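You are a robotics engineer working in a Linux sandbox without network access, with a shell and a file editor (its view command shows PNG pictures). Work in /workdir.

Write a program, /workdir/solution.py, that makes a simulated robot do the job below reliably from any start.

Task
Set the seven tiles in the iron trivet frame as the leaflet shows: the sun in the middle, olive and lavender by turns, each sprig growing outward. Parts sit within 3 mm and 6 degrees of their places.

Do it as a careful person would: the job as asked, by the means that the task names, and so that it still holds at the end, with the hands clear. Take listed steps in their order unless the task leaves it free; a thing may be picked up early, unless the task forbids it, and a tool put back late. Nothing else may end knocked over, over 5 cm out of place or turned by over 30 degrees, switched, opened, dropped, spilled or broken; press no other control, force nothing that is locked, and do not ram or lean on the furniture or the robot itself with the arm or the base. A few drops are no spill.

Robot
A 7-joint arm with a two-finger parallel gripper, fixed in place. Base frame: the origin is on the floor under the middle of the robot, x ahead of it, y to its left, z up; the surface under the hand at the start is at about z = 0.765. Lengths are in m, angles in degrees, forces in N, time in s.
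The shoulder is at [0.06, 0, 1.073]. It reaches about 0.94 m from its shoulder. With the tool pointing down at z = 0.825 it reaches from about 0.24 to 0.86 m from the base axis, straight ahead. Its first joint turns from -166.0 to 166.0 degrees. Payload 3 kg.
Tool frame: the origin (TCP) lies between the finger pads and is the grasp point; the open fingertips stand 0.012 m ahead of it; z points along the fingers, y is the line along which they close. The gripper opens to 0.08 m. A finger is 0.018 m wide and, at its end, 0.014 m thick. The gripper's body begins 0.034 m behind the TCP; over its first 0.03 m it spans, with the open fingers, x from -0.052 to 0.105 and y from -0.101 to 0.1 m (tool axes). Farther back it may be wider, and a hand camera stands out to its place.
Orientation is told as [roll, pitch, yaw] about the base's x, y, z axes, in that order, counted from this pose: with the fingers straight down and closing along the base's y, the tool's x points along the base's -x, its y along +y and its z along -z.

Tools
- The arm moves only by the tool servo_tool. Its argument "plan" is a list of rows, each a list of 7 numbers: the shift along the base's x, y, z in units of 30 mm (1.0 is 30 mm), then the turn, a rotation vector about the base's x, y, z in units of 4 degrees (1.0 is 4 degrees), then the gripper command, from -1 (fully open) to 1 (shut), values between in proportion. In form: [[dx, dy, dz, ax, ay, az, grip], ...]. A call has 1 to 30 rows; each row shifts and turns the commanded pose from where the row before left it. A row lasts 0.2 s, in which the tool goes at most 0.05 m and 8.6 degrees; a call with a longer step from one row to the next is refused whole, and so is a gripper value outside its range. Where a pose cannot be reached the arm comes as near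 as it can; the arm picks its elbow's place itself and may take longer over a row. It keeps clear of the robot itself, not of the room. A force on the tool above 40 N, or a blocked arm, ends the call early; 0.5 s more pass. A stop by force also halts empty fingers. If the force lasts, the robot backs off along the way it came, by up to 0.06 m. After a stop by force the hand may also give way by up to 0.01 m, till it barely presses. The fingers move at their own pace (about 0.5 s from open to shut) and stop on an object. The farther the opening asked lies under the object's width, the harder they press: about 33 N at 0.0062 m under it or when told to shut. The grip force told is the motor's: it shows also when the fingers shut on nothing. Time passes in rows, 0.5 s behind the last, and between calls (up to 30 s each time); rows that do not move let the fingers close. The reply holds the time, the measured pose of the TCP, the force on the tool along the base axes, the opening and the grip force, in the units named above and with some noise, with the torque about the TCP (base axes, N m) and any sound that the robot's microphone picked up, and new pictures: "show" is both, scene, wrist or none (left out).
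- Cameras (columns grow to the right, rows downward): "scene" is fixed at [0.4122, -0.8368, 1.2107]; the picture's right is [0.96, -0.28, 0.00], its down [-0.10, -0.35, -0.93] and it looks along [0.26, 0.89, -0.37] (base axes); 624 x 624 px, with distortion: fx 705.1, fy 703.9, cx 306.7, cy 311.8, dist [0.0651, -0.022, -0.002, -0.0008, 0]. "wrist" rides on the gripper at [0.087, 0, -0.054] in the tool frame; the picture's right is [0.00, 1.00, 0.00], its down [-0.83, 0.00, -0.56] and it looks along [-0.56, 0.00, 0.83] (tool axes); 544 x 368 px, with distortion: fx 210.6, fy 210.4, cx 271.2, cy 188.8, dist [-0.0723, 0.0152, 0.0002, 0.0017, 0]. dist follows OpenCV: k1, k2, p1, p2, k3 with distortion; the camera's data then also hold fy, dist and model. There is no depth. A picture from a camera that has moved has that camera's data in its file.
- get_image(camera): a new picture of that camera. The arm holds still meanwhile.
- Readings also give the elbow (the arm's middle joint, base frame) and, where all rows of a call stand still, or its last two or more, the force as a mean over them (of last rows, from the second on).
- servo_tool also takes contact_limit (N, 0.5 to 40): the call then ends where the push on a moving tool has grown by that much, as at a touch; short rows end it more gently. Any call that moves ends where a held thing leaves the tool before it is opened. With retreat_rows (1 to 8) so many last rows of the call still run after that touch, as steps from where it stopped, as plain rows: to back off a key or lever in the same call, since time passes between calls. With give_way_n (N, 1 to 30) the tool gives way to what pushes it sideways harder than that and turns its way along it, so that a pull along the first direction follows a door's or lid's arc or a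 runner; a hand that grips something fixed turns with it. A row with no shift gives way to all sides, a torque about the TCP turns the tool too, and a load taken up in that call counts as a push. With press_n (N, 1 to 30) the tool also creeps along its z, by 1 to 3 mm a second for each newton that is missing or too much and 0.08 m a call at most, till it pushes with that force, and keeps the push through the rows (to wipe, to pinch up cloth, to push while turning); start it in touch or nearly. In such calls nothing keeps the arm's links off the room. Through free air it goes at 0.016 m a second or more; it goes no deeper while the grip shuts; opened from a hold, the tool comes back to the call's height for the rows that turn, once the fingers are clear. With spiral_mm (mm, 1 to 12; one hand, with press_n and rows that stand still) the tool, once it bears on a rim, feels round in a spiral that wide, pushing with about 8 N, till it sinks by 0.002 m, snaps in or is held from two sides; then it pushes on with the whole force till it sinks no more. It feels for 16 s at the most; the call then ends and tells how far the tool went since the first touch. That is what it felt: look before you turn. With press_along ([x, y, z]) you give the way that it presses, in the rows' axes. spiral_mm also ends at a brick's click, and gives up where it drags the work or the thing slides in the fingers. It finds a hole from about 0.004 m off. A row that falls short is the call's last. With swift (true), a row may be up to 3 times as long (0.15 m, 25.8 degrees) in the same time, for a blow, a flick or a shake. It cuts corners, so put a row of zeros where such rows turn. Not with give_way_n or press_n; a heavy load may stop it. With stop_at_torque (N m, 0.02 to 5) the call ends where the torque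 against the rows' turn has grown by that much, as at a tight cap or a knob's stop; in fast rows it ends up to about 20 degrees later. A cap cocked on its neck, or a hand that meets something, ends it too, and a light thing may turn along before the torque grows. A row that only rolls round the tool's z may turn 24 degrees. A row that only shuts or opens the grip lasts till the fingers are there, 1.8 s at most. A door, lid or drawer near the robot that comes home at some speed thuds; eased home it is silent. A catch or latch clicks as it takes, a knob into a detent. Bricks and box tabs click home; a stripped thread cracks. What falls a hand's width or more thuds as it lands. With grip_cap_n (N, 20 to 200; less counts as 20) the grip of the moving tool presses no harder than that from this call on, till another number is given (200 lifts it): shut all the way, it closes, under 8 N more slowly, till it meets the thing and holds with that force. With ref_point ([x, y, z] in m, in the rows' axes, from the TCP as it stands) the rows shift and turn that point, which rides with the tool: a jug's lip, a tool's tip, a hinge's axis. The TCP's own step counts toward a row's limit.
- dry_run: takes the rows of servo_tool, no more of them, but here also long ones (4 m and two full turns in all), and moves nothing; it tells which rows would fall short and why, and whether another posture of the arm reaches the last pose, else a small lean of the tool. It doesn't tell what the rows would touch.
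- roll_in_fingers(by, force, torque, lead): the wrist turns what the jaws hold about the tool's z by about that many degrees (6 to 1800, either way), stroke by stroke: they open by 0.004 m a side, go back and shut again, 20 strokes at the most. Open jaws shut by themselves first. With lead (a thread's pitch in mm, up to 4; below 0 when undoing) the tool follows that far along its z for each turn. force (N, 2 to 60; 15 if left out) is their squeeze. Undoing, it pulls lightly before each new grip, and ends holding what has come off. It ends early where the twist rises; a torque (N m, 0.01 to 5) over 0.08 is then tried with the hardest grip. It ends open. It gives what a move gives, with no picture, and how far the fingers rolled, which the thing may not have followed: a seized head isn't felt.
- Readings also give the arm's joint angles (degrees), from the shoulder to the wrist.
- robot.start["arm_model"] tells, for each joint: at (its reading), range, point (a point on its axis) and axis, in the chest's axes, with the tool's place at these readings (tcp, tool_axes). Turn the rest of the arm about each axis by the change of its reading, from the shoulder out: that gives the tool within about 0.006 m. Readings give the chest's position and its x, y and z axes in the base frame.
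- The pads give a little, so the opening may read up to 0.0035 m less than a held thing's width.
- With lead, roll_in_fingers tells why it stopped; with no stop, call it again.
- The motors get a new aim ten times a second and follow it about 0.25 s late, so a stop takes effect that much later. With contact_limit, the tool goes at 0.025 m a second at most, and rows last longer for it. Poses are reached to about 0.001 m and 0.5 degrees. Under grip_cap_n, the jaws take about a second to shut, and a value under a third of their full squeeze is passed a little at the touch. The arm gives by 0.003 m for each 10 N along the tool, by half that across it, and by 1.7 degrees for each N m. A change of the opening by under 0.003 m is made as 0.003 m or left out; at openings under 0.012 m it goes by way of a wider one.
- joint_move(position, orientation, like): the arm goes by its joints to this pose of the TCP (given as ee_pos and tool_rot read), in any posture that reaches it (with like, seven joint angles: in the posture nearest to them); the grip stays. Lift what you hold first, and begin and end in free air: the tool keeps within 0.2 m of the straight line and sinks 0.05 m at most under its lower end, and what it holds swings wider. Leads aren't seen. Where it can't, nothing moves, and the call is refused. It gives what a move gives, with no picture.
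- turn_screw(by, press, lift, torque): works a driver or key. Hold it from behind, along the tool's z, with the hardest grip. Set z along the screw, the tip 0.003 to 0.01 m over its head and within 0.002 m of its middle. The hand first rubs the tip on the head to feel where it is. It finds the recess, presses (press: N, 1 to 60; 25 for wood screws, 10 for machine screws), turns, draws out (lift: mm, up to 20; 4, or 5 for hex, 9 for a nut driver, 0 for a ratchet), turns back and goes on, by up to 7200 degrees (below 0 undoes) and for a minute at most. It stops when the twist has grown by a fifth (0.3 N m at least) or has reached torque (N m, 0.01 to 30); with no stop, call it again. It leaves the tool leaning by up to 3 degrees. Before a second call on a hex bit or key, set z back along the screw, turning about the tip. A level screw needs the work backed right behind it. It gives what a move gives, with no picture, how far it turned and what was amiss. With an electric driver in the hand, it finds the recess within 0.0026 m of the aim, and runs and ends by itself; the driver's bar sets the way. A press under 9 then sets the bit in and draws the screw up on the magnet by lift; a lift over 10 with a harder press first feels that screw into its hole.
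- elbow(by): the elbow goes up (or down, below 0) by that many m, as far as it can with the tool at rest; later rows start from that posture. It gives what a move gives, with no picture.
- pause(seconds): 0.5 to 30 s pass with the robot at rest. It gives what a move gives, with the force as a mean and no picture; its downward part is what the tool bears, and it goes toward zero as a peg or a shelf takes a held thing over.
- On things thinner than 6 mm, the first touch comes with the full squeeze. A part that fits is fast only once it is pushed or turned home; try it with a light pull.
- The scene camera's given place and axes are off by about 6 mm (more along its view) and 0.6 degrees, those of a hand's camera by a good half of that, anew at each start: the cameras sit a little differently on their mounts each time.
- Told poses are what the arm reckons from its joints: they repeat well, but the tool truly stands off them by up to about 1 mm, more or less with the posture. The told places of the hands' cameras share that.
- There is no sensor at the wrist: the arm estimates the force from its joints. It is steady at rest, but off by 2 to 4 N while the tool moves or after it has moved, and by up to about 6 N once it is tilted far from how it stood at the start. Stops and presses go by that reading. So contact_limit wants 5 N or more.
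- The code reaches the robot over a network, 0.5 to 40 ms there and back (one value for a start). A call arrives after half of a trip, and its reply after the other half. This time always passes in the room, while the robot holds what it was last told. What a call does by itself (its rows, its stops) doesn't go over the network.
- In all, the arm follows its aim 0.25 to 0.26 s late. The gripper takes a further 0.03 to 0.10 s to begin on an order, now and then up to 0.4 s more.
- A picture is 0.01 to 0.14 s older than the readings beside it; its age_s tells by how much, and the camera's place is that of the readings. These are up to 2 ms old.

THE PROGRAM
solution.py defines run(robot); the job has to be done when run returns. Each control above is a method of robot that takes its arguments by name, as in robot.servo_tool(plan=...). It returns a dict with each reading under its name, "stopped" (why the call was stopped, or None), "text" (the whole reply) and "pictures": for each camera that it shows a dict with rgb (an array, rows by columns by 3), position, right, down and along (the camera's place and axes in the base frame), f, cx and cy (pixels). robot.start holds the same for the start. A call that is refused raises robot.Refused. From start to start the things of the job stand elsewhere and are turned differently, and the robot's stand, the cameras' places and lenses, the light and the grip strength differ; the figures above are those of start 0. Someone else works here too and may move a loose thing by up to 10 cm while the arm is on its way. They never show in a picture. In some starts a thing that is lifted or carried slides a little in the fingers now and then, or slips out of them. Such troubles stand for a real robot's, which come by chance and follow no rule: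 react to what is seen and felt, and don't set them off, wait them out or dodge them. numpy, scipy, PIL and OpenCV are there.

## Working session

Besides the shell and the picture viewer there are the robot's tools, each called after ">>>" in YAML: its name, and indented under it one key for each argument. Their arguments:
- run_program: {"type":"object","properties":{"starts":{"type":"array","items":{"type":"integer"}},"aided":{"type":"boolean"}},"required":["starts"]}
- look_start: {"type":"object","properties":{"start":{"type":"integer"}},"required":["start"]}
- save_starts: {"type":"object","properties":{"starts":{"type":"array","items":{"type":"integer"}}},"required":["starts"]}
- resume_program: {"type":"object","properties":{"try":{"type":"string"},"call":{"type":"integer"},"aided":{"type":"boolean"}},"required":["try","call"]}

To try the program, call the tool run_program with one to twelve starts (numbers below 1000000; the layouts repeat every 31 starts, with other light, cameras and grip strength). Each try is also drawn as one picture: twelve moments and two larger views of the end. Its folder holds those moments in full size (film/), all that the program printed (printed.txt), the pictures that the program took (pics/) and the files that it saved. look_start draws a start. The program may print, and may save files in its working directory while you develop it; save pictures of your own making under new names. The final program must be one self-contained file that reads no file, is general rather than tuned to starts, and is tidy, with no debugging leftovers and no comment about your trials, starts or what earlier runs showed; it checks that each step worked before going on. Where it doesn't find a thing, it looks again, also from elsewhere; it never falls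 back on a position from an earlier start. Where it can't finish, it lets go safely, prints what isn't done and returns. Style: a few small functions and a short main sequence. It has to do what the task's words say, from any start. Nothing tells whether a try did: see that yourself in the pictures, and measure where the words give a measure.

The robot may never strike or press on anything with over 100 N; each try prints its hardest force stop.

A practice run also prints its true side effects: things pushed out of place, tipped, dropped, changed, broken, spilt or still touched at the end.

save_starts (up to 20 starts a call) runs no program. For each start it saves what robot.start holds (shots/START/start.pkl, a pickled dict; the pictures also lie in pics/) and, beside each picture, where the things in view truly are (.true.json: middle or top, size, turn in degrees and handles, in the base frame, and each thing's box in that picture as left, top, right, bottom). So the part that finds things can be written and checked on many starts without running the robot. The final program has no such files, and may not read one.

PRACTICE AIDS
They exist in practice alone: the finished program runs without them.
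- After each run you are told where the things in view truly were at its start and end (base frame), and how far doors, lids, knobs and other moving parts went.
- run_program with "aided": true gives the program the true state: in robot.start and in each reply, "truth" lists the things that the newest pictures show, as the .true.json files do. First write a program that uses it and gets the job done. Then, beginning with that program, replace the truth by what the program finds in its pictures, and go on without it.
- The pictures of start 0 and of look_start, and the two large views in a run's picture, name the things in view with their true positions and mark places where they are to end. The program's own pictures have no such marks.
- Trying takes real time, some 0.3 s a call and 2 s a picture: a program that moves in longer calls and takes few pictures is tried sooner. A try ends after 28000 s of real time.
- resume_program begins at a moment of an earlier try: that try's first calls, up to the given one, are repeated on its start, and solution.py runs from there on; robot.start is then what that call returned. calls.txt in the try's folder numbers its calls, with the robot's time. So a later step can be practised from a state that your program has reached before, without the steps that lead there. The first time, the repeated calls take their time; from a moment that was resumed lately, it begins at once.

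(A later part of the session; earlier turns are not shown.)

```bash
cd /workdir/dev; cat p2_job.py
```

```text
# ------------------------------------------------------------------ motion

class Retry(Exception):
    """A step did not work; the job goes on from a fresh look."""


def raised(p, height):
    return pose(z=height) @ p


def bearing(p):
    return np.degrees(np.arctan2(p[1, 3] - SHOULDER[1], p[0, 3] - SHOULDER[0]))


def wrist_turn(hand):
    """The hand's yaw against the arm, unwrapped about the middle of the last joint's range."""
    return wrap(yaw_of(hand) - bearing(hand) - 45) + 45


def stretch(hand):
    """The distance from shoulder to wrist, as a share of what the arm can span."""
    x, y, z = apply(inv(hand), SHOULDER)
    return np.hypot(np.hypot(x, y) - 0.088, z - 0.207) / 0.719


def in_reach(hand):
    return stretch(hand) < 0.99 and -112 < wrist_turn(hand) < 198


def drawn_in(hand):
    """This pose, moved toward the robot as far as it takes to reach it easily."""
    for _ in range(60):
        if stretch(hand) < 0.98:
            break
        hand = pose(*-0.005 * fan(bearing(hand))) @ hand
    return hand


class Arm:
    def __init__(self, robot):
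        self.robot, self.reading = robot, robot.start
        self.aim = self.pose
        self.grip = -1.0
        self.hold = None  # the held tile, in the hand's axes
        self.mount = np.eye(4)

    @property
    def pose(self):
        return hand_pose(self.reading)

    def rows_to(self, goal, step):
        turn = wrist_turn(goal) - wrist_turn(self.aim) + wrap(bearing(goal) - bearing(self.aim))
        lean = Rotation.from_matrix((pose(yaw=-turn) @ goal @ inv(self.aim))[:3, :3]).as_rotvec(degrees=True)
        shift = goal[:3, 3] - self.aim[:3, 3]
        count = int(max(norm(shift) / step, (abs(turn) + norm(lean)) / 7)) + 1
        share = np.linspace(0, 1, count + 1)[:, None]
        path = Rotation.from_euler("z", share * turn, degrees=True) * Rotation.from_rotvec(share * lean, degrees=True)
        turns = (path[1:] * path[:-1].inv()).as_rotvec(degrees=True)
        return [[*map(float, shift / count / 0.03), *map(float, t / 4), self.grip] for t in turns]

    def move(self, goal, step=0.03, feel=False):
        """Go straight to the goal. With feel, a touch ends the move; tells whether one did."""
        rows = self.rows_to(goal, step) + [[0.0] * 6 + [self.grip]]
        for first in range(0, len(rows), 30):
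            self.reading = self.robot.servo_tool(plan=rows[first:first + 30], **({"contact_limit": 7} if feel else {}))
            if self.reading["stopped"]:
                break
        stopped, miss = self.reading["stopped"], inv(goal) @ self.pose
        if stopped or norm(miss[:3, 3]) > 0.005:
            self.aim = self.pose
        else:  # joint friction leaves a small error, which the next move makes up for
            self.aim = goal @ nudge(0.6 * np.r_[miss[:3, 3], Rotation.from_matrix(miss[:3, :3]).as_rotvec()])
        if self.hold and not self.holds():
            self.hold = None
            raise Retry("the tile slipped from the fingers")
        if not (feel and stopped) and norm(miss[:3, 3]) > 0.005:
            raise Retry(f"the hand did not arrive ({stopped})")
        return bool(stopped)

    def settle(self, goal, within=0.0003):
        for _ in range(6):
            self.move(goal, 0.004)
            if apart(self.pose, goal) < within and abs(self.pose[2, 3] - goal[2, 3]) < 0.0005:
                break

    def jaws(self, opening):
        grip = 1 - 2 * opening / WIDE
        if grip != self.grip:
            self.grip = grip
            self.reading = self.robot.servo_tool(plan=[[0.0] * 6 + [grip]])

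    def holds(self):
        return abs(self.reading["finger_gap"] - 2 * TILE_HALF) < 0.004

    def look(self):
        self.reading = self.robot.servo_tool(plan=[[0.0] * 6 + [self.grip]], show="wrist")
        return View(self.reading, "wrist", self.mount)

    def look_at(self, spot, height, turn=0.0):
        """Look steeply down on a spot, with the TCP this high above it."""
        hand = pose(*spot[:3, 3], bearing(spot) + turn) @ pose(0.067 - 0.35 * height, 0, height)
        self.move(drawn_in(hand))
        return self.look()


# ------------------------------------------------------------ choosing grips

def grip_on_tile(side, lean, depth):
    """The hand, in a tile's axes, with its pads on two opposite flats."""
    drop = depth - FINGER_HALF * abs(np.sin(np.radians(lean)))
    return pose(z=-drop, yaw=30 + 60 * side, pitch=lean) @ pose(z=TIP)


def fingertips(hand, opening):
    ys = opening / 2 + np.array([0, FINGER_THICK / 2, FINGER_THICK])
    return apply(hand @ pose(z=-TIP), grid([-FINGER_HALF, 0, FINGER_HALF], np.r_[-ys, ys]).reshape(-1, 3))


def hand_body(hand):
    corners = [[x, y, 0.034] for x in (-0.032, 0.032) for y in (-0.1, 0.1)]
    return apply(hand, corners + [[0.052, 0, 0.034], [-0.105, -0.02, 0.04], [-0.105, 0.02, 0.04]])


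def finger_room(hand, opening, tiles, frame):
    """How far the fingertips keep off the table, the frame and these tiles."""
    tips = fingertips(hand, opening)
    x, y, z = apply(inv(frame), tips).T
    gaps = [z + FLOOR_HEIGHT, np.maximum(np.hypot(x, y) - FRAME_RADIUS, z - WALL_HEIGHT)]
    for local in (apply(inv(t.pose), tips) for t in tiles):
        gaps.append(np.maximum(hex_radius(local) - TILE_HALF, local[:, 2]))
    return np.min(gaps)


# --------------------------------------------------------------------- job

class Job:
    def __init__(self, robot):
        self.arm = Arm(robot)
        self.frame = self.bench = None  # the frame now, and as it first stood
        self.done = set()
        self.loose = []
        self.tried = []  # hand poses already used for the present cell
        self.let_go_at = None

    def seated(self):
        return [Tile(LEAFLET[c], seat_of(self.frame, c)) for c in self.done]

    def empty_cells(self):
        return [c for c in range(len(CELLS)) if c not in self.done]

    def search_frame(self):
        """Look for the empty frame from here, then from all round the robot."""
        table = pose(0.45, 0, TABLE_Z + FLOOR_HEIGHT)
        here = bearing(self.arm.pose)
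        for way in [None] + sorted((0, 45, -45, 80, -80), key=lambda a: abs(a - here)):
            if way is not None:
                self.arm.move(pose(SHOULDER[0], yaw=way) @ pose(0.45, 0, 1.07))
            frame = spot_frame(self.arm.look(), table, 0.75)
            for height in (0.24, 0.12):
                if frame is None or stretch(raised(frame, 0.05)) > 1:
                    break
                self.bench = frame if self.bench is None else self.bench
                view = self.arm.look_at(frame, height)
                frame = spot_frame(view, frame, 0.15)
            else:
                fit = frame is not None and fit_frame([view], frame, self.empty_cells())
                if fit:
                    return fit[0] @ pose(yaw=60 * round(wrap(bearing(self.bench) - yaw_of(fit[0])) / 60))
        raise Retry("the frame is not to be seen")

    def prepare(self):
        """Find the frame, feel how high its floor is, and calibrate the camera on it."""
        arm, self.bench = self.arm, None
        frame = self.search_frame()
        arm.move(raised(frame, TIP + 0.02))
        arm.jaws(0.0)
        arm.move(raised(frame, TIP + 0.007), 0.004, feel=True)
        touched = arm.move(raised(frame, TIP - 0.006), 0.001, feel=True)
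        frame[2, 3] = arm.pose[2, 3] - TIP
        arm.move(raised(frame, 0.05))
        arm.jaws(WIDE)
        views = [arm.look_at(frame, *place) for place in ((0.06, -60), (0.12, 0), (0.06, 50), (0.08, 120))]
        fit = fit_frame(views, frame, self.empty_cells(), calibrate=True)
        if not (touched and fit and apart(fit[0], frame) < 0.009):
            raise Retry("the frame did not stay in its place")
        self.frame, arm.mount = fit
        self.bench = pose(*self.bench[:2, 3], frame[2, 3], yaw_of(self.frame))

    def refind_frame(self, view):
        """Follow the frame if it has been moved. Tells whether it is in this picture."""
        frame = spot_frame(view, self.frame, 0.15)
        if frame is None:
            return False
        if apart(frame, self.frame) > 0.005 or abs(wrap(yaw_of(frame) - yaw_of(self.frame))) > 4:
            self.frame = frame
        fit = self.empty_cells() and fit_frame([view], self.frame, self.empty_cells(), self.seated())
        if fit:
            self.frame = fit[0]
        return True

    def survey(self, kind):
        """Note the loose tiles, from one viewpoint after another until one of this kind is seen."""
        places = [(0.05, 0, 0), (0.08, 0.15, 0), (0.08, -0.15, 0), (-0.12, 0, 0), (0, 0.15, 70), (0, -0.15, 70),
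                  (0, -0.15, 170), (0, 0.15, -70), (-0.15, 0.15, 40), (-0.15, -0.15, 40)]
        places = [(self.bench @ pose(x, y), 0.24, turn) for x, y, turn in places]
        if self.let_go_at is not None:
            places[:0] = [(self.let_go_at, 0.2, 0), (self.let_go_at, 0.2, 70)]
        self.loose, self.let_go_at = [], None
        for place in places:
            view = self.arm.look_at(*place)
            self.refind_frame(view)
            for tile in find_tiles(view, raised(self.bench, TILE_THICK - 0.002), *WORK_AREA):
                known = [t for t in self.loose + self.seated() if norm(t.pose[:3, 3] - tile.pose[:3, 3]) < 0.012]
                if not known and all(apart(t.pose, tile.pose) > 0.025 for t in self.loose):
                    self.loose.append(tile)
            if any(t.kind == kind for t in self.loose):
                return
        raise Retry(f"no loose {kind} tile is to be seen")

    def awkward(self, hand):
        """What a hand pose costs; 100 or more if it will not do."""
        body = apply(inv(self.bench), hand_body(hand))
        fails = not in_reach(hand) or body[:, 2].min() < TILE_THICK + 0.002
        near_leaflet = max(0.0, (body[:, 0] - body[:, 2] / 2).max() - 0.22)
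        return 100 * fails + 60 * near_leaflet + 30 * max(0.0, stretch(hand) - 0.96) + abs(wrist_turn(hand) - 20) / 200

    def can_seat(self, hand):
        return tilt_of(hand) < 13 and self.awkward(hand) < 100

    def boxed_in(self, hand):
        """Whether the fingers would come down on seated tiles."""
        return finger_room(hand, EASED, self.seated(), self.frame) < 0.002

    def grip_cost(self, tile, side, lean, depth, cell):
        grip = grip_on_tile(side, lean, depth)
        start, end = tile.pose @ grip, seat_of(self.frame, cell) @ grip
        others = [t for t in self.loose if norm(t.pose[:3, 3] - tile.pose[:3, 3]) > 0.015] + self.seated()
        room = finger_room(start, AJAR, others, self.frame)
        cost = self.awkward(start) + abs(lean) / 10 + 2 * (depth == SHALLOW) + 1000 * np.clip(0.004 - room, 0, 0.02)
        cost += 4 * sum(apart(h, start) < 0.02 and abs(wrap(yaw_of(h) - yaw_of(start))) < 25 for h in self.tried)
        direct = self.can_seat(end) and (depth == SHALLOW or not self.boxed_in(end))
        cost += self.awkward(end) if direct else 8
        return cost - 30 * (apart(tile.pose, self.frame) < FRAME_RADIUS + TILE_HALF)

    def choose_grip(self, cell):
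        """The best loose tile for this cell and the grip on it; one that lies on the frame goes first."""
        tiles = [t for t in self.loose if t.kind == LEAFLET[cell]]
        if LEAFLET[cell] == "sun":
            tiles = [Tile(t.kind, t.pose @ pose(yaw=turn)) for t in tiles for turn in range(0, 360, 60)]
        styles = [(lean, DEEP) for lean in (0, 6, -6, 12, -12, 18, -18, 24, -24, 30, -30, 36, -36)]
        styles += [(lean, SHALLOW) for lean in (0, 6, -6)]
        options = [(t, side, *style) for t in tiles for side in range(6) for style in styles]
        tile, *style = min(options, key=lambda option: self.grip_cost(*option, cell))
        grip = grip_on_tile(*style)
        if self.awkward(tile.pose @ grip) >= 100:
            raise Retry(f"the {tile.kind} tile is out of reach")
        return tile, grip

    def pick(self, cell):
        arm = self.arm
        tile, grip = self.choose_grip(cell)
        self.tried.append(tile.pose @ grip)
        arm.move(raised(tile.pose @ grip, 0.055))
        seen = fit_tile(arm.look(), tile)
        if not seen:
            raise Retry(f"the {tile.kind} tile is not to be made out from here")
        tile = levelled(seen)
        arm.jaws(AJAR)
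        arm.move(raised(tile.pose @ grip, 0.02))
        if arm.move(tile.pose @ grip, 0.004, feel=True):
            raise Retry("a finger touched something beside the tile")
        tile = levelled(fit_tile(arm.look(), tile) or tile)
        arm.settle(tile.pose @ grip, 0.001)
        arm.jaws(0.0)
        self.let_go_at = tile.pose
        if not arm.holds():
            raise Retry("the jaws did not close on two flats")
        arm.hold = Tile(tile.kind, inv(grip))
        arm.move(raised(arm.pose, CARRY), 0.012)

    def check_hold(self, view):
        """Measure how the tile sits in the fingers; under glare, the last measure stands."""
        held = fit_tile(view, Tile(self.arm.hold.kind, view.hand @ self.arm.hold.pose))
        if held:
            self.arm.hold = Tile(held.kind, inv(view.hand) @ held.pose)
        return Tile(self.arm.hold.kind, view.hand @ self.arm.hold.pose)

    def hand_for(self, tile_pose):
        return tile_pose @ inv(self.arm.hold.pose)

    def aim_at(self, cell):
        """Hold the tile just past its cell and measure both; the hand pose that seats it."""
        for look in range(2):
            goal = self.hand_for(seat_of(self.frame, cell))
            if not self.can_seat(goal):
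                raise Retry("the tile needs another grip")
            if look:
                return goal
            self.arm.move(drawn_in(pose(*0.05 * fan(yaw_of(goal))) @ raised(goal, CARRY)))
            view = self.arm.look()
            in_the_way = self.seated() + [self.check_hold(view)]
            fit = fit_frame([view], self.frame, self.empty_cells(), in_the_way)
            fit = fit and fit_frame([view], fit[0], [cell], in_the_way)
            if not fit:
                raise Retry("the cell is not where it was")
            self.frame = fit[0]

    def insert(self, cell):
        """Lower the tile until it, or a finger on a neighbour, touches; let go if it is in its cell."""
        arm = self.arm
        for _ in range(4):
            goal = self.aim_at(cell)
            rest = 0.0
            if self.boxed_in(goal):
                rest = max(0.0, seat_of(self.frame, cell)[2, 3] - fingertips(goal, EASED)[:, 2].min())
            if rest > WALL_HEIGHT + 0.001:
                raise Retry("the tile needs a shallower grip")
            mouth = WALL_HEIGHT + 0.002
            arm.move(raised(goal, CARRY))
            if not arm.move(raised(goal, mouth), 0.004, feel=True):
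                self.check_hold(arm.look())
                goal = self.hand_for(seat_of(self.frame, cell))
                arm.settle(raised(goal, mouth))
                arm.move(raised(goal, -0.003), 0.001, feel=True)
                if arm.pose[2, 3] - goal[2, 3] < rest + 0.0015:
                    return self.release()
            arm.move(raised(goal, CARRY), 0.012)
        raise Retry("the tile does not go into its cell")

    def release(self):
        arm = self.arm
        self.let_go_at, arm.hold = arm.pose @ arm.hold.pose, None
        arm.jaws(EASED)
        arm.move(raised(arm.pose, 0.045), 0.012)
        arm.jaws(WIDE)

    def put_down(self):
        """Lay the held tile on the free table before the frame, to be taken anew."""
        arm = self.arm
        self.check_hold(arm.look())
        spots = [self.bench @ pose(-0.2, y, TILE_THICK - FLOOR_HEIGHT) for y in (0, 0.1, -0.1)]
        spot = max(spots, key=lambda s: min([0.1] + [apart(s, t.pose) for t in self.loose] + [apart(s, self.frame) - 0.06]))
        turn = bearing(spot) - bearing(arm.pose)
        goal = self.hand_for(pose(*spot[:3, 3], yaw_of(arm.pose @ arm.hold.pose) + turn))
        arm.move(raised(goal, max(CARRY + FLOOR_HEIGHT, arm.pose[2, 3] - goal[2, 3])))
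        if not arm.move(raised(goal, 0.005), 0.004, feel=True):
            arm.move(raised(goal, -0.004), 0.001, feel=True)
        self.release()

    def recover(self):
        """After a failed step: end with open, empty fingers above the things."""
        arm = self.arm
        for _ in range(3):
            try:
                if arm.hold:
                    arm.move(raised(arm.pose, max(0.0, self.frame[2, 3] + 0.05 - arm.pose[2, 3])), 0.012)
                    self.put_down()
                if arm.reading["finger_gap"] > 0.01:
                    arm.jaws(min(WIDE, max(EASED, arm.reading["finger_gap"] + 0.004)))
                else:
                    self.let_go_at = pose(*arm.pose[:2, 3], TABLE_Z + 0.024)
                arm.move(raised(arm.pose, max(0.0, TABLE_Z + 0.09 - arm.pose[2, 3])), 0.012)
                return arm.jaws(WIDE)
            except Retry as why:
                print("while letting go:", why)

    def sits_right(self, view, cell):
        """Whether the right tile lies on this cell's floor; None if it cannot be made out."""
        seat = seat_of(self.frame, cell)
        tile = fit_tile(view, Tile(LEAFLET[cell], seat))
        if not tile:
            return None
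        off = inv(seat) @ tile.pose
        return bool(apply(off, CORNERS)[:, 2].max() < 0.0025 and norm(off[:2, 3]) < 0.003 and abs(yaw_of(off)) < 6)

    def inspect(self, cell):
        turn = wrist_turn(self.arm.pose)
        for turn in (turn, 0, 90, 170):
            verdict = self.sits_right(self.arm.look_at(seat_of(self.frame, cell), 0.05, turn), cell)
            if verdict is not None:
                return verdict
        return False

    def set_tile(self, cell):
        self.survey(LEAFLET[cell])
        self.pick(cell)
        self.insert(cell)
        if not self.inspect(cell):
            raise Retry("the tile is not down in its cell")
        self.done.add(cell)
        self.tried, self.let_go_at = [], None
        print(f"set tile {cell + 1} of 7 ({LEAFLET[cell]})")

    def check_all(self):
        """Look the whole trivet over; a cell that is not right counts as empty again."""
        self.refind_frame(self.arm.look_at(self.frame, 0.2))
        view = self.arm.look_at(self.frame, 0.07)
        self.done = {c for c in sorted(self.done) if self.sits_right(view, c) or self.inspect(c)}
        if self.empty_cells():
            raise Retry("not every tile sits right")


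def levelled(tile):
    """A tile that lies flat, without the noise in its measured tilt."""
    return Tile(tile.kind, pose(*tile.pose[:3, 3], yaw_of(tile.pose))) if tilt_of(tile.pose) < 3 else tile


def run(robot):
    job = Job(robot)
    finished, failures = False, 0
    while not finished and failures < 12:
        try:
            if job.frame is None:
                job.prepare()
            while job.empty_cells():
                job.set_tile(job.empty_cells()[0])
                failures = 0
            job.check_all()
            finished = True
        except (Retry, robot.Refused) as why:
            print("trying again:", why)
            failures += 1
            job.recover()
    job.arm.move(drawn_in(raised(job.arm.pose, 0.1)))
    print("all seven tiles are set" if finished else f"not done: {[LEAFLET[c] for c in job.empty_cells()]}")
```

```bash
cd /workdir/dev; cat p3_dev.py; cat build.sh; cat mont.py; ls ../runs
```

```text
# ---- development wrapper (not part of the final program)
import pickle, time
np.set_printoptions(precision=1, suppress=True, linewidth=200)
_LOG = []
def _tp(t): return pose(t['centre'][0], t['centre'][1], t['foot_top_z'][1], t['yaw'] + 90)
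def _wrap(cls, name, after):
    f = getattr(cls, name)
    def g(self, *a, **k):
        try:
            r = f(self, *a, **k)
        except Retry:
            after(self, 'RAISED', *a, **k); raise
        after(self, r, *a, **k); return r
    setattr(cls, name, g)
def _six(p): return np.r_[p[:3, 3] * 1e3, Rotation.from_matrix(p[:3, :3]).as_euler('xyz', degrees=True)]
def _mv(self, r, goal, step=0.03, feel=False):
    rd = self.reading
    print('  %6.1f move' % rd['time'], (goal[:3, 3] * 1e3), 'wt %.0f' % wrist_turn(goal), 'err', (self.pose[:3, 3] - goal[:3, 3]) * 1e3, 'feel' * feel, r, 'gap', rd['finger_gap'], rd['ft_force'], (rd['stopped'] or '')[:110], rd.get('sound', ''))
_wrap(Arm, 'move', _mv)
def _lk(self, r):
    _LOG.append(dict(self.reading, mount=self.mount, hold=self.hold and tuple(self.hold)))
    print('  %6.1f look #%d' % (self.reading['time'], len(_LOG) - 1))
_wrap(Arm, 'look', _lk)
_wrap(Arm, 'jaws', lambda s, r, o: print('  %6.1f jaws' % s.reading['time'], o, s.reading['finger_gap'], s.reading['gripper_force']))
def _truth(s): return [t for t in s.arm.reading.get('truth', []) if t['name'].endswith(' tile')]
def _near(s, p):
    T = _truth(s)
    if not T: return ''
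    t = min(T, key=lambda t: norm(_tp(t)[:3, 3] - p[:3, 3]))
    return 'truth %s d=%s dyaw %.1f tilt %s' % (t['name'][:3], (p[:3, 3] - _tp(t)[:3, 3]) * 1e3, wrap(yaw_of(p) - yaw_of(_tp(t)), 60 if 'sun' in t['name'] else 360), t['tilt'])
_wrap(Job, 'prepare', lambda s, r: print('PREP', r, s.frame is not None and _six(s.frame), _six(s.arm.mount), getattr(fit_frame, 'last', 0)))
_wrap(Job, 'survey', lambda s, r, k: print('SURVEY', k, _six(s.frame), 'spot %.2f' % spot_frame.last, *['\n      %s %s %s' % (t.kind, _six(t.pose), _near(s, t.pose)) for t in s.loose]))
_wrap(Job, 'choose_grip', lambda s, r, c: print('GRIP', c, r if r == 'RAISED' else (_six(r[0].pose), _six(r[1]))))
_wrap(Job, 'check_hold', lambda s, r, v: print('HOLD', _six(s.arm.hold.pose), np.array(fit_tile.last) * 100, _near(s, r.pose)))
_wrap(Job, 'aim_at', lambda s, r, c: print('AIM', c, _six(s.frame), fit_frame.last))
_wrap(Job, 'refind_frame', lambda s, r, v: print('REFIND', r, _six(s.frame), '%.2f' % spot_frame.last, fit_frame.last))
_ft = fit_tile
def fit_tile(view, tile):
    r = _ft(view, tile); fit_tile.res = r
    return r
fit_tile.last = (0, 0)
_wrap(Job, 'sits_right', lambda s, r, v, c: print('SITS', c, r, fit_tile.res and (_six(inv(seat_of(s.frame, c)) @ fit_tile.res.pose), np.array(fit_tile.last) * 100, _near(s, fit_tile.res.pose))))
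_run = run
def run(robot):
    try:
        _run(robot)
    finally:
        pickle.dump(_LOG, open('log.pkl', 'wb'))
        print('\n' * 2000)
#!/bin/bash
cd /workdir/dev
cat p1_vision.py p2_job.py > core.py
if [ "$1" = dev ]; then cat core.py p3_dev.py > ../solution.py; else cp core.py ../solution.py; fi
python3 -m py_compile ../solution.py && wc -l ../solution.py
import cv2, sys, numpy as np
def mont(files, out, cols=3, scale=1.0):
    ims=[]
    for f in files:
        im=cv2.imread(f) if isinstance(f,str) else f
        im=cv2.resize(im,None,fx=scale,fy=scale,interpolation=cv2.INTER_CUBIC if scale>1 else cv2.INTER_AREA)
        if isinstance(f,str): cv2.putText(im,f.split('/')[-1][:-4],(4,14),0,0.5,(0,255,0),1)
        ims.append(im)
    h=max(i.shape[0] for i in ims); w=max(i.shape[1] for i in ims)
    ims=[cv2.copyMakeBorder(i,0,h-i.shape[0],0,w-i.shape[1],0) for i in ims]
    while len(ims)%cols: ims.append(np.zeros_like(ims[0]))
    cv2.imwrite(out,np.vstack([np.hstack(ims[r:r+cols]) for r in range(0,len(ims),cols)]))
if __name__=='__main__':
    mont(sys.argv[4:], sys.argv[1], int(sys.argv[2]), float(sys.argv[3]))
002_start1
004_start0
005_start0
005_start16
005_start23
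006_start0
007_start0
```

```bash
cd /workdir/dev; ./build.sh dev; grep -E 'HOLD|look #' ../runs/007_start0/printed.txt | sed 's/np.float64//g; s/array//g' | cut -c1-200 | tail -50
```

```text
839 ../solution.py
   145.7 look #22
HOLD [-1.4  0.5 -3.6 -0.2  0.6 30. ] [94.5 64.8] truth oli d=[1.4 1.  1.1] dyaw 0.2 tilt 1
   150.0 look #23
HOLD [-1.2  0.5 -3.5 -0.2  0.6 30. ] [94.7 63.5] truth oli d=[1.3 1.  1.5] dyaw 0.1 tilt 0
   158.8 look #24
   162.0 look #25
   170.7 look #26
   175.7 look #27
   185.8 look #28
HOLD [ -0.9  -0.6  -4.6  -0.2   0.9 -30.2] [95.7 76.4] truth lav d=[ 1.9 -0.2  1.3] dyaw 0.4 tilt 0
   190.1 look #29
HOLD [ -0.7  -0.7  -4.7  -0.1   0.8 -30.1] [95.5 79.6] truth lav d=[1.4 0.3 1.1] dyaw 0.6 tilt 1
   204.5 look #30
   209.0 look #31
   217.5 look #32
   222.5 look #33
   229.2 look #34
HOLD [ -0.5   0.8  -3.9  -0.2  -0.6 150.2] [95.  68.7] truth oli d=[2.  0.5 1.7] dyaw 0.0 tilt 0
   233.5 look #35
HOLD [ -0.5   0.3  -3.8  -0.2  -0.6 150.3] [94.4 71. ] truth oli d=[1.7 0.1 1.1] dyaw -0.0 tilt 1
   244.9 look #36
   247.8 look #37
   256.7 look #38
   261.7 look #39
   269.6 look #40
HOLD [ -0.6  -0.2  -4.4  -0.3  -0.3 150.1] [93.8 73. ] truth lav d=[ 1.1 -0.6  1.3] dyaw -0.1 tilt 0
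   273.9 look #41
HOLD [ -0.6  -0.2  -4.5  -0.3  -0.4 150.1] [94.  74.8] truth lav d=[ 1.9 -0.1  1.2] dyaw 0.5 tilt 0
   287.8 look #42
   290.9 look #43
   299.9 look #44
   304.9 look #45
   315.3 look #46
HOLD [  0.   0.  -4.   0.   0. -30.] [41.7 42.8] truth oli d=[ 0.8 -0.6  1.3] dyaw -0.1 tilt 0
   319.6 look #47
HOLD [  0.   0.  -4.   0.   0. -30.] [40.3 44.1] truth oli d=[ 1.2 -0.7  1.1] dyaw -0.1 tilt 1
   329.1 look #48
   333.4 look #49
   344.3 look #50
   349.1 look #51
   360.3 look #52
   366.8 look #53
   371.8 look #54
   383.1 look #55
HOLD [ 0.  0. -9.  0.  0. 30.] [35.8 29.5] truth lav d=[ 1.5 -0.   1. ] dyaw 0.3 tilt 0
   387.4 look #56
HOLD [ 0.  0. -9.  0.  0. 30.] [37.9 32.6] truth lav d=[0.8 0.5 1.8] dyaw -0.2 tilt 0
   396.2 look #57
   400.5 look #58
   403.2 look #59
```

>>> run_program:
  starts: [23,21,14]
  aided: true

```text
start 23: the program ran to its end; ended at 500 s after 292 calls; force stops 0; side effects: none; picture: runs/008_start23/film.png
truly, at the start (base frame, m): iron trivet frame middle [0.433, 0.515, 0.773], turned -46.0 degrees; sun tile middle [0.563, 0.407, 0.781], turned -36.0 degrees; olive tile middle [0.236, 0.682, 0.781], turned -54.0 degrees; lavender tile middle [0.549, 0.32, 0.781], turned -116.0 degrees; olive tile middle [0.652, 0.415, 0.781], turned 69.0 degrees; lavender tile middle [0.318, 0.757, 0.781], turned -97.0 degrees; olive tile middle [0.689, 0.488, 0.781], turned 127.0 degrees; lavender tile middle [0.412, 0.79, 0.781], turned 87.0 degrees; painted tile tray middle [0.607, 0.411, 0.771], turned -46.0 degrees; painted tile tray middle [0.332, 0.736, 0.771], turned -57.0 degrees
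truly, at the end (base frame, m): iron trivet frame middle [0.433, 0.515, 0.773], turned -46.0 degrees; sun tile middle [0.432, 0.514, 0.785], turned -46.0 degrees; olive tile middle [0.472, 0.553, 0.785], turned -46.0 degrees; lavender tile middle [0.419, 0.567, 0.785], turned 14.0 degrees; olive tile middle [0.38, 0.53, 0.785], turned 74.0 degrees; lavender tile middle [0.393, 0.478, 0.785], turned 133.0 degrees; olive tile middle [0.446, 0.461, 0.785], turned -166.0 degrees; lavender tile middle [0.484, 0.5, 0.785], turned -106.0 degrees; painted tile tray middle [0.607, 0.411, 0.771], turned -46.0 degrees; painted tile tray middle [0.332, 0.736, 0.771], turned -57.0 degrees; trivet leaflet middle [0.737, 0.792, 0.898], turned -46.0 degrees
True (array([ 0.2, -0.4,  0. ,  0.1, -2. , -0.6]), array([97.1, 82.7]), 'truth lav d=[-1.  -0.7  0.4] dyaw -0.0 tilt 0')
SITS 5 True (array([ 1.2, -0. , -0.7,  0.7,  0.5,  0. ]), array([97.7, 76.6]), 'truth oli d=[-1.  -0.5 -0.3] dyaw -0.4 tilt 0')
SITS 6 True (array([-0.2, -0. , -0.3,  0.3,  0.6, -0.1]), array([96.9, 79.5]), 'truth lav d=[ 0.  -0.7  0.1] dyaw -0.6 tilt 0')
   499.9 move [457.4 549.4 947. ] wt -0 err [-0.2  0.2  0.3]  False gap 0.0798 [1.2, 0.4, -1.1]  
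all seven tiles are set

start 21: the program ran to its end; ended at 382 s after 230 calls; force stops 0; side effects: none; picture: runs/008_start21/film.png
truly, at the start (base frame, m): iron trivet frame middle [0.397, 0.55, 0.773], turned -46.0 degrees; sun tile middle [0.527, 0.442, 0.781], turned -36.0 degrees; olive tile middle [0.246, 0.649, 0.781], turned 4.0 degrees; lavender tile middle [0.514, 0.355, 0.781], turned -116.0 degrees; olive tile middle [0.589, 0.403, 0.781], turned 40.0 degrees; lavender tile middle [0.283, 0.747, 0.781], turned -86.0 degrees; olive tile middle [0.646, 0.513, 0.781], turned -99.0 degrees; lavender tile middle [0.381, 0.795, 0.781], turned -54.0 degrees
truly, at the end (base frame, m): iron trivet frame middle [0.397, 0.55, 0.773], turned -46.0 degrees; sun tile middle [0.397, 0.55, 0.785], turned -46.0 degrees; olive tile middle [0.437, 0.588, 0.785], turned -46.0 degrees; lavender tile middle [0.359, 0.513, 0.785], turned 134.0 degrees; olive tile middle [0.345, 0.565, 0.785], turned 74.0 degrees; lavender tile middle [0.384, 0.603, 0.785], turned 14.0 degrees; olive tile middle [0.41, 0.498, 0.785], turned -166.0 degrees; lavender tile middle [0.45, 0.535, 0.785], turned -106.0 degrees; painted tile tray middle [0.3, 0.729, 0.771], turned -46.0 degrees; painted tile tray middle [0.572, 0.446, 0.771], turned -46.0 degrees; trivet leaflet middle [0.625, 0.826, 0.898], turned -44.0 degrees
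SITS 4 True (array([-0.7, -0. , -0.3, -0.8, -0.9, -0.1]), array([95.6, 88.2]), 'truth lav d=[-0.6  0.  -0.2] dyaw -0.1 tilt 0')
SITS 5 True (array([-0.5,  0. , -0.6,  0.8,  0.2,  0.2]), array([97.1, 84.2]), 'truth oli d=[ 0.2 -0.  -0.5] dyaw 0.2 tilt 0')
SITS 6 True (array([ 0.9,  0.4, -0.4,  0.4,  0.6,  0.4]), array([95.1, 85.4]), 'truth lav d=[ 0.4  0.5 -0.3] dyaw 0.4 tilt 0')
   382.1 move [420.2 586.9 947. ] wt 0 err [0.1 0.1 0.6]  False gap 0.08 [-1.0, 1.3, -0.2]  
all seven tiles are set

start 14: the program ran to its end; ended at 405 s after 250 calls; force stops 0; side effects: none; picture: runs/008_start14/film.png
truly, at the start (base frame, m): iron trivet frame middle [0.668, 0.06, 0.773], turned -90.0 degrees; sun tile middle [0.686, -0.11, 0.781], turned -81.0 degrees; olive tile middle [0.633, 0.235, 0.781], turned -41.0 degrees; lavender tile middle [0.614, -0.162, 0.781], turned -161.0 degrees; olive tile middle [0.754, -0.168, 0.781], turned 24.0 degrees; lavender tile middle [0.729, 0.278, 0.781], turned -131.0 degrees; olive tile middle [0.826, -0.116, 0.781], turned -66.0 degrees; lavender tile middle [0.823, 0.229, 0.781], turned 164.0 degrees; painted tile tray middle [0.72, -0.139, 0.771], turned -91.0 degrees; painted tile tray middle [0.728, 0.253, 0.771], turned -91.0 degrees
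truly, at the end (base frame, m): iron trivet frame middle [0.668, 0.06, 0.773], turned -90.0 degrees; sun tile middle [0.668, 0.059, 0.785], turned -91.0 degrees; olive tile middle [0.723, 0.06, 0.785], turned -90.0 degrees; lavender tile middle [0.696, 0.107, 0.785], turned -30.0 degrees; olive tile middle [0.641, 0.107, 0.785], turned 30.0 degrees; lavender tile middle [0.614, 0.059, 0.785], turned 90.0 degrees; olive tile middle [0.641, 0.013, 0.785], turned 150.0 degrees; lavender tile middle [0.696, 0.012, 0.785], turned -150.0 degrees; painted tile tray middle [0.728, 0.253, 0.771], turned -91.0 degrees; painted tile tray middle [0.72, -0.139, 0.771], turned -91.0 degrees; trivet leaflet middle [1.039, 0.053, 0.898], turned -103.0 degrees
4 True (array([-0.4,  0.4, -0.4,  0. , -1.4,  0. ]), array([96.3, 80.3]), 'truth lav d=[-1.1 -0.9 -0.4] dyaw 0.1 tilt 0')
SITS 5 True (array([-0.3,  0. , -0.8,  0.6,  0.3,  0.5]), array([97.8, 85.2]), 'truth oli d=[-1.1 -1.3 -0.8] dyaw 0.6 tilt 0')
SITS 6 True (array([ 0.9,  0.3, -0.5,  0.1,  0.7,  0.1]), array([97.1, 87.2]), 'truth lav d=[-1.  -1.1 -0.5] dyaw 0.2 tilt 0')
   404.9 move [661.7  63.8 942.3] wt 0 err [-0.3  0.7  0.2]  False gap 0.0801 [-3.6, -1.2, -3.4]  
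all seven tiles are set
```

```bash
cd /workdir; cat > dev/lg.sh <<'E'
#!/bin/bash
grep -v '^$' /workdir/runs/$1/printed.txt | grep -v -E ' move | jaws | look #|^      [a-z]' | sed 's/np.float64//g; s/array//g' | cut -c1-${2:-200}
E
chmod +x dev/lg.sh; dev/lg.sh 008_start23 170
```

```text
PREP None [432.1 514.3 777.4   0.    0.   43.4] [-0.   2.1  1.5 -0.1 -0.   0.1] ((0.9282051282051282), [191, 210, 195, 199])
REFIND True [432.3 514.1 777.4   0.    0.   43.4] 0.84 ((0.9904761904761905), [210])
SURVEY sun [432.3 514.1 777.4   0.    0.   43.4] spot 0.84 
GRIP 0 (([563.3, 405. , 785.9,  -1. ,  -0.1,  53.4]), ([ 0.,  0.,  4.,  0.,  0., 30.]))
HOLD [  0.2  -0.   -3.9   0.2   0.2 -29.8] [92. 54.] truth sun d=[ 0.2 -0.4 -0.3] dyaw 0.0 tilt 0
AIM 0 [431.9 514.  777.4   0.    0.   43.5] ((0.9666666666666667), [30])
HOLD [  0.2  -0.1  -3.8   0.2   0.2 -29.8] [92.1 56.8] truth sun d=[ 0.1 -0.8 -0.7] dyaw -0.5 tilt 1
SITS 0 True (([-0.3,  0.3, -0.4,  0.5,  0.8, -0.1]), ([97.3, 88.8]), 'truth sun d=[-0.5 -0.  -0. ] dyaw -0.6 tilt 0')
set tile 1 of 7 (sun)
REFIND True [432.5 513.9 777.4   0.    0.   43.4] 0.83 ((1.0), [170])
SURVEY olive [432.5 513.9 777.4   0.    0.   43.4] spot 0.83 
GRIP 1 (([235.1, 684.4, 786.2,   0.5,  -0.3,  35.5]), ([ 0.,  0.,  4.,  0.,  0., 30.]))
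HOLD [ -0.3  -0.1  -3.4  -0.    0.4 -29.8] [93.3 63.1] truth oli d=[-0.  -0.6  0.3] dyaw -0.6 tilt 0
AIM 1 [431.8 514.6 777.4   0.    0.   43.4] ((0.8666666666666667), [30])
HOLD [ -0.4  -0.1  -3.7   0.    0.4 -29.8] [93.3 67.6] truth oli d=[ 0.1 -1.1  0.4] dyaw -0.6 tilt 0
SITS 1 True (([ 0.6,  0. , -0.5,  0.4,  0.4, -0. ]), ([97. , 79.7]), 'truth oli d=[-0.1 -0.5 -0.1] dyaw -0.6 tilt 0')
set tile 2 of 7 (olive)
REFIND True [432.5 514.1 777.4   0.    0.   43.4] 0.81 ((1.0), [145])
SURVEY lavender [432.5 514.1 777.4   0.    0.   43.4] spot 0.81 
GRIP 2 (([547.3, 319. , 789. ,  -0.3,   0.6, -26.7]), ([ 0.,  0.,  4.,  0.,  0., 30.]))
HOLD [  1.    0.5  -3.5   0.1   0.3 -30.1] [95.2 67.9] truth lav d=[ 0.1 -0.9  0.1] dyaw 0.1 tilt 0
AIM 2 [432.1 514.2 777.4   0.    0.   43.6] ((1.0), [30])
HOLD [  1.2   0.4  -3.5   0.1   0.3 -30.2] [95.2 71.2] truth lav d=[ 0.3 -0.7 -0.2] dyaw -0.4 tilt 1
SITS 2 True (([-0.1,  0.4, -0.3,  0.4,  0.9,  0. ]), ([96.2, 85.5]), 'truth lav d=[-0.1  0.   0.1] dyaw -0.4 tilt 0')
set tile 3 of 7 (lavender)
REFIND True [432.1 514.2 777.4   0.    0.   43.5] 0.82 ((0.9916666666666667), [120])
SURVEY olive [432.1 514.2 777.4   0.    0.   43.5] spot 0.82 
GRIP 3 (([652.6, 412.5, 786.8,  -0.1,  -0.3, 158.6]), ([   0.,    0.,    4.,    0.,    0., -150.]))
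HOLD [ -0.2  -0.7  -4.    0.1  -0.5 149.9] [95.4 64.4] truth oli d=[-1.1 -1.1  0.3] dyaw -0.4 tilt 0
AIM 3 [431.5 514.2 777.4   0.    0.   43.6] ((0.9), [30])
HOLD [  0.2  -0.6  -4.2   0.1  -0.5 150. ] [94.9 71.4] truth oli d=[-0.5 -0.6 -0.1] dyaw -0.4 tilt 0
SITS 3 True (([ 0.2, -0.2, -0.4, -0.2, -0.9,  0.1]), ([97.3, 91.6]), 'truth oli d=[-1.  -0.1 -0. ] dyaw -0.4 tilt 0')
set tile 4 of 7 (olive)
REFIND True [432.2 514.5 777.4   0.    0.   43.4] 0.80 ((1.0), [90])
SURVEY lavender [432.2 514.5 777.4   0.    0.   43.4] spot 0.80 
GRIP 4 (([318. , 759.6, 786.5,   0.6,   0.4,  -7.2]), ([  -1.1,   -0.6,    4.9,    0. ,    6. , -150. ]))
HOLD [ -2.6  -0.   -4.5  -3.3   4.8 149.9] [94.1 81.5] truth lav d=[ 0.1 -0.9  0.7] dyaw -0.3 tilt 0
AIM 4 [432.4 514.1 777.4   0.    0.   43.3] ((0.8333333333333334), [30])
HOLD [ -2.5  -0.2  -4.9  -3.2   4.8 149.9] [94.  77.1] truth lav d=[-0.2 -1.1  0.5] dyaw 0.3 tilt 0
SITS 4 True (([ 0.2, -0.6, -0.5, -0.4, -1.2, -0.1]), ([96.2, 74.4]), 'truth lav d=[-0.8 -1.  -0.1] dyaw 0.2 tilt 0')
set tile 5 of 7 (lavender)
REFIND True [432.  514.4 777.4   0.    0.   43.3] 0.82 ((0.9818181818181818), [55])
SURVEY olive [432.  514.4 777.4   0.    0.   43.3] spot 0.82 
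GRIP 5 (([ 691.6,  485.8,  785.3,    0.1,   -0.2, -144. ]), ([   1.1,    0.6,    4.9,    0. ,   -6. , -150. ]))
HOLD [  1.1   0.4  -5.2   2.6  -5.4 149.8] [93.9 59.2] truth oli d=[ 0.7 -0.3  0.2] dyaw 0.1 tilt 0
AIM 5 [432.  514.4 777.4   0.    0.   43.3] ((0.7), [30])
trying again: the cell is not where it was
HOLD [  1.1   0.4  -5.2   2.6  -5.4 149.8] [93.8 53.7] truth oli d=[-0.3 -0.3  0.2] dyaw 0.1 tilt 0
REFIND True [433.5 513.1 777.4   0.    0.   43.4] 0.58 ((1.0), [50])
SURVEY olive [433.5 513.1 777.4   0.    0.   43.4] spot 0.58 
GRIP 5 (([280.9, 373.6, 779.1,   0.7,  -1.2, -73.1]), ([   0.,    0.,    4.,    0.,    0., -150.]))
HOLD [ -0.7   0.3  -3.3   0.2  -0.6 150.3] [94.9 61.5] truth oli d=[ 0.3 -0.3  0.8] dyaw -0.5 tilt 0
AIM 5 [433.5 513.1 777.4   0.    0.   43.4] ((0.6333333333333333), [30])
trying again: the cell is not where it was
HOLD [ -0.6   0.4  -3.3   0.2  -0.5 150.3] [95.  62.2] truth oli d=[ 0.3 -0.2  0.7] dyaw -0.5 tilt 0
REFIND True [433.9 513.2 777.4   0.    0.   43.1] 0.53 ((1.0), [56])
SURVEY olive [433.9 513.2 777.4   0.    0.   43.1] spot 0.53 
GRIP 5 (([349.6, 299.8, 778.5,   0.8,  -0.6, -85.8]), ([   0.,    0.,    4.,    0.,    0., -150.]))
HOLD [ -0.4   0.3  -3.7  -0.   -0.4 149.8] [95.  67.5] truth oli d=[-0.2 -0.9 -0.1] dyaw -0.2 tilt 1
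AIM 5 [433.9 513.2 777.4   0.    0.   43.1] ((0.6666666666666666), [30])
trying again: the cell is not where it was
HOLD [ -0.4   0.2  -3.8  -0.   -0.4 149.8] [95. 63.] truth oli d=[-0.2 -0.8 -0.2] dyaw -0.2 tilt 1
REFIND True [433.3 512.9 777.4   0.    0.   43.6] 0.59 ((1.0), [47])
SURVEY olive [433.3 512.9 777.4   0.    0.   43.6] spot 0.59 
GRIP 5 (([281.1, 372.3, 779. ,   0.7,  -0.8, -73.1]), ([ 0.,  0.,  4.,  0.,  0., 30.]))
HOLD [  0.   0.  -4.   0.   0. -30.] [38.7 33.4] truth oli d=[-0.2  0.6  0.5] dyaw -0.5 tilt 1
AIM 5 [432.4 514.7 777.4   0.    0.   43.4] ((1.0), [30])
HOLD [  0.   0.  -4.   0.   0. -30.] [34.9 36.3] truth oli d=[-0.6  0.9  0.4] dyaw -0.5 tilt 0
SITS 5 True (([ 0.9, -0.4, -0.6,  0.3,  0.4,  0.2]), ([97.2, 89.5]), 'truth oli d=[-1.2 -0.2 -0.2] dyaw -0.5 tilt 0')
set tile 6 of 7 (olive)
REFIND True [432.  513.5 777.4   0.    0.   44. ] 0.82 ((1.0), [25])
SURVEY lavender [432.  513.5 777.4   0.    0.   44. ] spot 0.82 
GRIP 6 (([413.3, 788.5, 789.5,  -0.6,   1.3, 175.5]), ([ 5.2,  3. ,  6.9, -0. , 30. , 30. ]))
AIM 6 [432.  513.5 777.4   0.    0.   44. ] ((1.0), [25])
trying again: the tile needs another grip
HOLD [ -1.5  -0.4  -8.3  16.6 -24.7 -33.4] [94.5 77.8] truth lav d=[-1.  -0.3  0.3] dyaw -0.4 tilt 0
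REFIND True [433.4 513.6 777.4   0.    0.   43.2] 0.54 ((1.0), [18])
SURVEY lavender [433.4 513.6 777.4   0.    0.   43.2] spot 0.54 
GRIP 6 (([281.3, 372.7, 778.9,  -1.6,  -1. , 169.9]), ([ 0.,  0.,  9.,  0.,  0., 30.]))
HOLD [ -1.5  -0.6  -9.3   0.    0.5 -30.1] [95.1 68.2] truth lav d=[-1.3 -0.5  0.1] dyaw -0.1 tilt 0
AIM 6 [432.  514.7 777.4   0.    0.   43.5] ((1.0), [30])
HOLD [ -1.4  -0.4  -9.1   0.    0.4 -30.2] [95.  78.8] truth lav d=[-1.3 -1.2  0.8] dyaw -0.7 tilt 0
SITS 6 True (([-0.5,  0.4, -0.3,  0.3,  1. , -0.1]), ([96.3, 79.1]), 'truth lav d=[-0.1 -0.3  0.1] dyaw -0.5 tilt 0')
set tile 7 of 7 (lavender)
REFIND True [432.  514.7 777.4   0.    0.   43.5] 0.81 ((1.0), [30])
SITS 0 True (([-0.7, -0.5, -0.1,  0.1,  0.9, -0.2]), ([97.3, 87.7]), 'truth sun d=[-0.2 -0.1  0.3] dyaw -0.7 tilt 0')
SITS 1 True (([ 0.4, -0.7, -0.1,  0. ,  0.4, -0.2]), ([95.7, 78.9]), 'truth oli d=[ 0.2 -1.   0.3] dyaw -0.7 tilt 0')
SITS 2 True (([-0.8,  0.3,  0.1, -0.1,  0.6, -0.3]), ([96.9, 77.7]), 'truth lav d=[ 0.1 -0.2  0.5] dyaw -0.8 tilt 0')
SITS 3 True (([ 0.4, -0. , -0.3, -0.2,  0.3, -0.2]), ([94.9, 55. ]), 'truth oli d=[-0.7  0.3  0.1] dyaw -0.6 tilt 0')
SITS 4 True (([ 0.2, -0.4,  0. ,  0.1, -2. , -0.6]), ([97.1, 82.7]), 'truth lav d=[-1.  -0.7  0.4] dyaw -0.0 tilt 0')
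SITS 5 True (([ 1.2, -0. , -0.7,  0.7,  0.5,  0. ]), ([97.7, 76.6]), 'truth oli d=[-1.  -0.5 -0.3] dyaw -0.4 tilt 0')
SITS 6 True (([-0.2, -0. , -0.3,  0.3,  0.6, -0.1]), ([96.9, 79.5]), 'truth lav d=[ 0.  -0.7  0.1] dyaw -0.6 tilt 0')
all seven tiles are set
```

View /workdir/runs/008_start23/film.png

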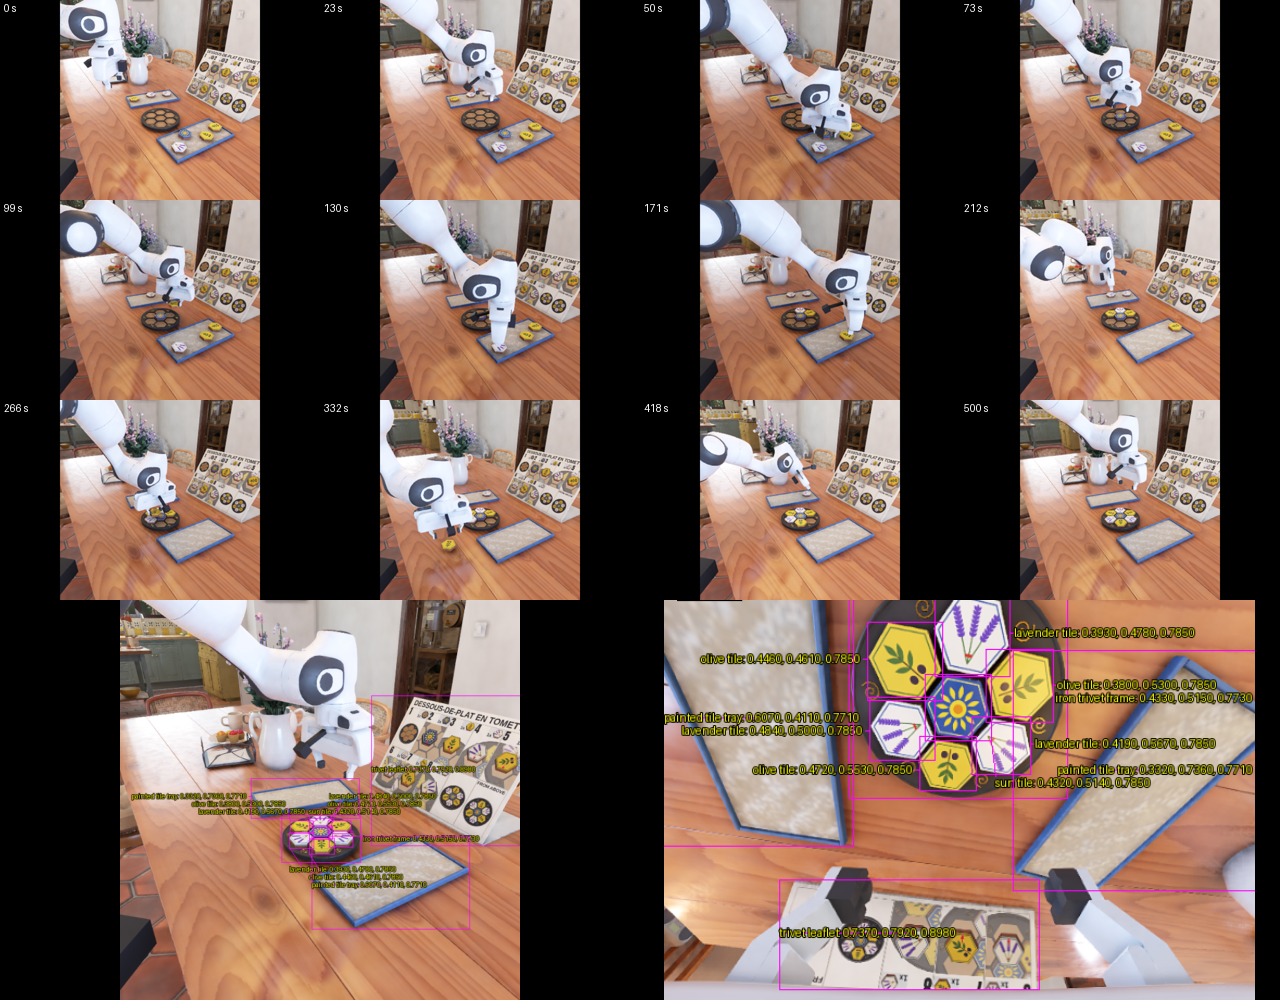

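```bash
cd /workdir; grep -v '^$' runs/008_start23/printed.txt | grep -E 'look #|AIM|HOLD' | sed 's/np.float64//g; s/array//g' | cut -c1-120 | sed -n 45,95p; cat shots/23/pics/*wrist*.true.json | head -c 900; ls shots/23 shots/23/pics
```

```text
   212.8 look #32
   217.8 look #33
   227.2 look #34
HOLD [ -2.6  -0.   -4.5  -3.3   4.8 149.9] [94.1 81.5] truth lav d=[ 0.1 -0.9  0.7] dyaw -0.3 tilt 0
AIM 4 [432.4 514.1 777.4   0.    0.   43.3] ((0.8333333333333334), [30])
   231.5 look #35
HOLD [ -2.5  -0.2  -4.9  -3.2   4.8 149.9] [94.  77.1] truth lav d=[-0.2 -1.1  0.5] dyaw 0.3 tilt 0
   240.6 look #36
   243.8 look #37
   252.7 look #38
   257.5 look #39
   265.0 look #40
HOLD [  1.1   0.4  -5.2   2.6  -5.4 149.8] [93.9 59.2] truth oli d=[ 0.7 -0.3  0.2] dyaw 0.1 tilt 0
AIM 5 [432.  514.4 777.4   0.    0.   43.3] ((0.7), [30])
   267.0 look #41
HOLD [  1.1   0.4  -5.2   2.6  -5.4 149.8] [93.8 53.7] truth oli d=[-0.3 -0.3  0.2] dyaw 0.1 tilt 0
   283.5 look #42
   292.7 look #43
   297.5 look #44
   305.3 look #45
HOLD [ -0.7   0.3  -3.3   0.2  -0.6 150.3] [94.9 61.5] truth oli d=[ 0.3 -0.3  0.8] dyaw -0.5 tilt 0
AIM 5 [433.5 513.1 777.4   0.    0.   43.4] ((0.6333333333333333), [30])
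   307.3 look #46
HOLD [ -0.6   0.4  -3.3   0.2  -0.5 150.3] [95.  62.2] truth oli d=[ 0.3 -0.2  0.7] dyaw -0.5 tilt 0
   323.9 look #47
   333.1 look #48
   337.9 look #49
   344.7 look #50
HOLD [ -0.4   0.3  -3.7  -0.   -0.4 149.8] [95.  67.5] truth oli d=[-0.2 -0.9 -0.1] dyaw -0.2 tilt 1
AIM 5 [433.9 513.2 777.4   0.    0.   43.1] ((0.6666666666666666), [30])
   346.7 look #51
HOLD [ -0.4   0.2  -3.8  -0.   -0.4 149.8] [95. 63.] truth oli d=[-0.2 -0.8 -0.2] dyaw -0.2 tilt 1
   362.7 look #52
   372.0 look #53
   376.8 look #54
   384.6 look #55
HOLD [  0.   0.  -4.   0.   0. -30.] [38.7 33.4] truth oli d=[-0.2  0.6  0.5] dyaw -0.5 tilt 1
AIM 5 [432.4 514.7 777.4   0.    0.   43.4] ((1.0), [30])
   388.9 look #56
HOLD [  0.   0.  -4.   0.   0. -30.] [34.9 36.3] truth oli d=[-0.6  0.9  0.4] dyaw -0.5 tilt 0
   402.9 look #57
   407.6 look #58
   418.5 look #59
   423.3 look #60
AIM 6 [432.  513.5 777.4   0.    0.   44. ] ((1.0), [25])
   429.0 look #61
HOLD [ -1.5  -0.4  -8.3  16.6 -24.7 -33.4] [94.5 77.8] truth lav d=[-1.  -0.3  0.3] dyaw -0.4 tilt 0
   449.5 look #62
   459.4 look #63
   464.4 look #64
   475.4 look #65
{"time_s": 0.0, "things": [{"name": "iron trivet frame", "centre": [0.433, 0.515, 0.773], "size": [0.192, 0.192, 0.017], "yaw": -46.0, "tilt": 0, "foot_top_z": [0.765, 0.782], "box": [291, 158, 402, 247]}, {"name": "sun tile", "centre": [0.563, 0.407, 0.781], "size": [0.058, 0.05, 0.016], "yaw": -36.0, "tilt": 0, "foot_top_z": [0.773, 0.789], "box": [269, 246, 296, 267]}, {"name": "olive tile", "centre": [0.236, 0.682, 0.781], "size": [0.058, 0.05, 0.016], "yaw": -54.0, "tilt": 0, "foot_top_z": [0.773, 0.789], "box": [471, 67, 531, 118]}, {"name": "lavender tile", "centre": [0.549, 0.32, 0.781], "size": [0.058, 0.05, 0.016], "yaw": -116.0, "tilt": 0, "foot_top_z":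 [0.773, 0.789], "box": [227, 240, 254, 264]}, {"name": "olive tile", "centre": [0.652, 0.415, 0.781], "size": [0.058, 0.05, 0.016], "yaw": 69.0, "tilt": 0, "foot_top_z": [0.773, 0.789], "box": [273, 271, 296, 291]}, {"name": "lshots/23:
pics
start.pkl

shots/23/pics:
000_scene.json
000_scene.png
000_scene.true.json
000_wrist.json
000_wrist.png
000_wrist.true.json
```

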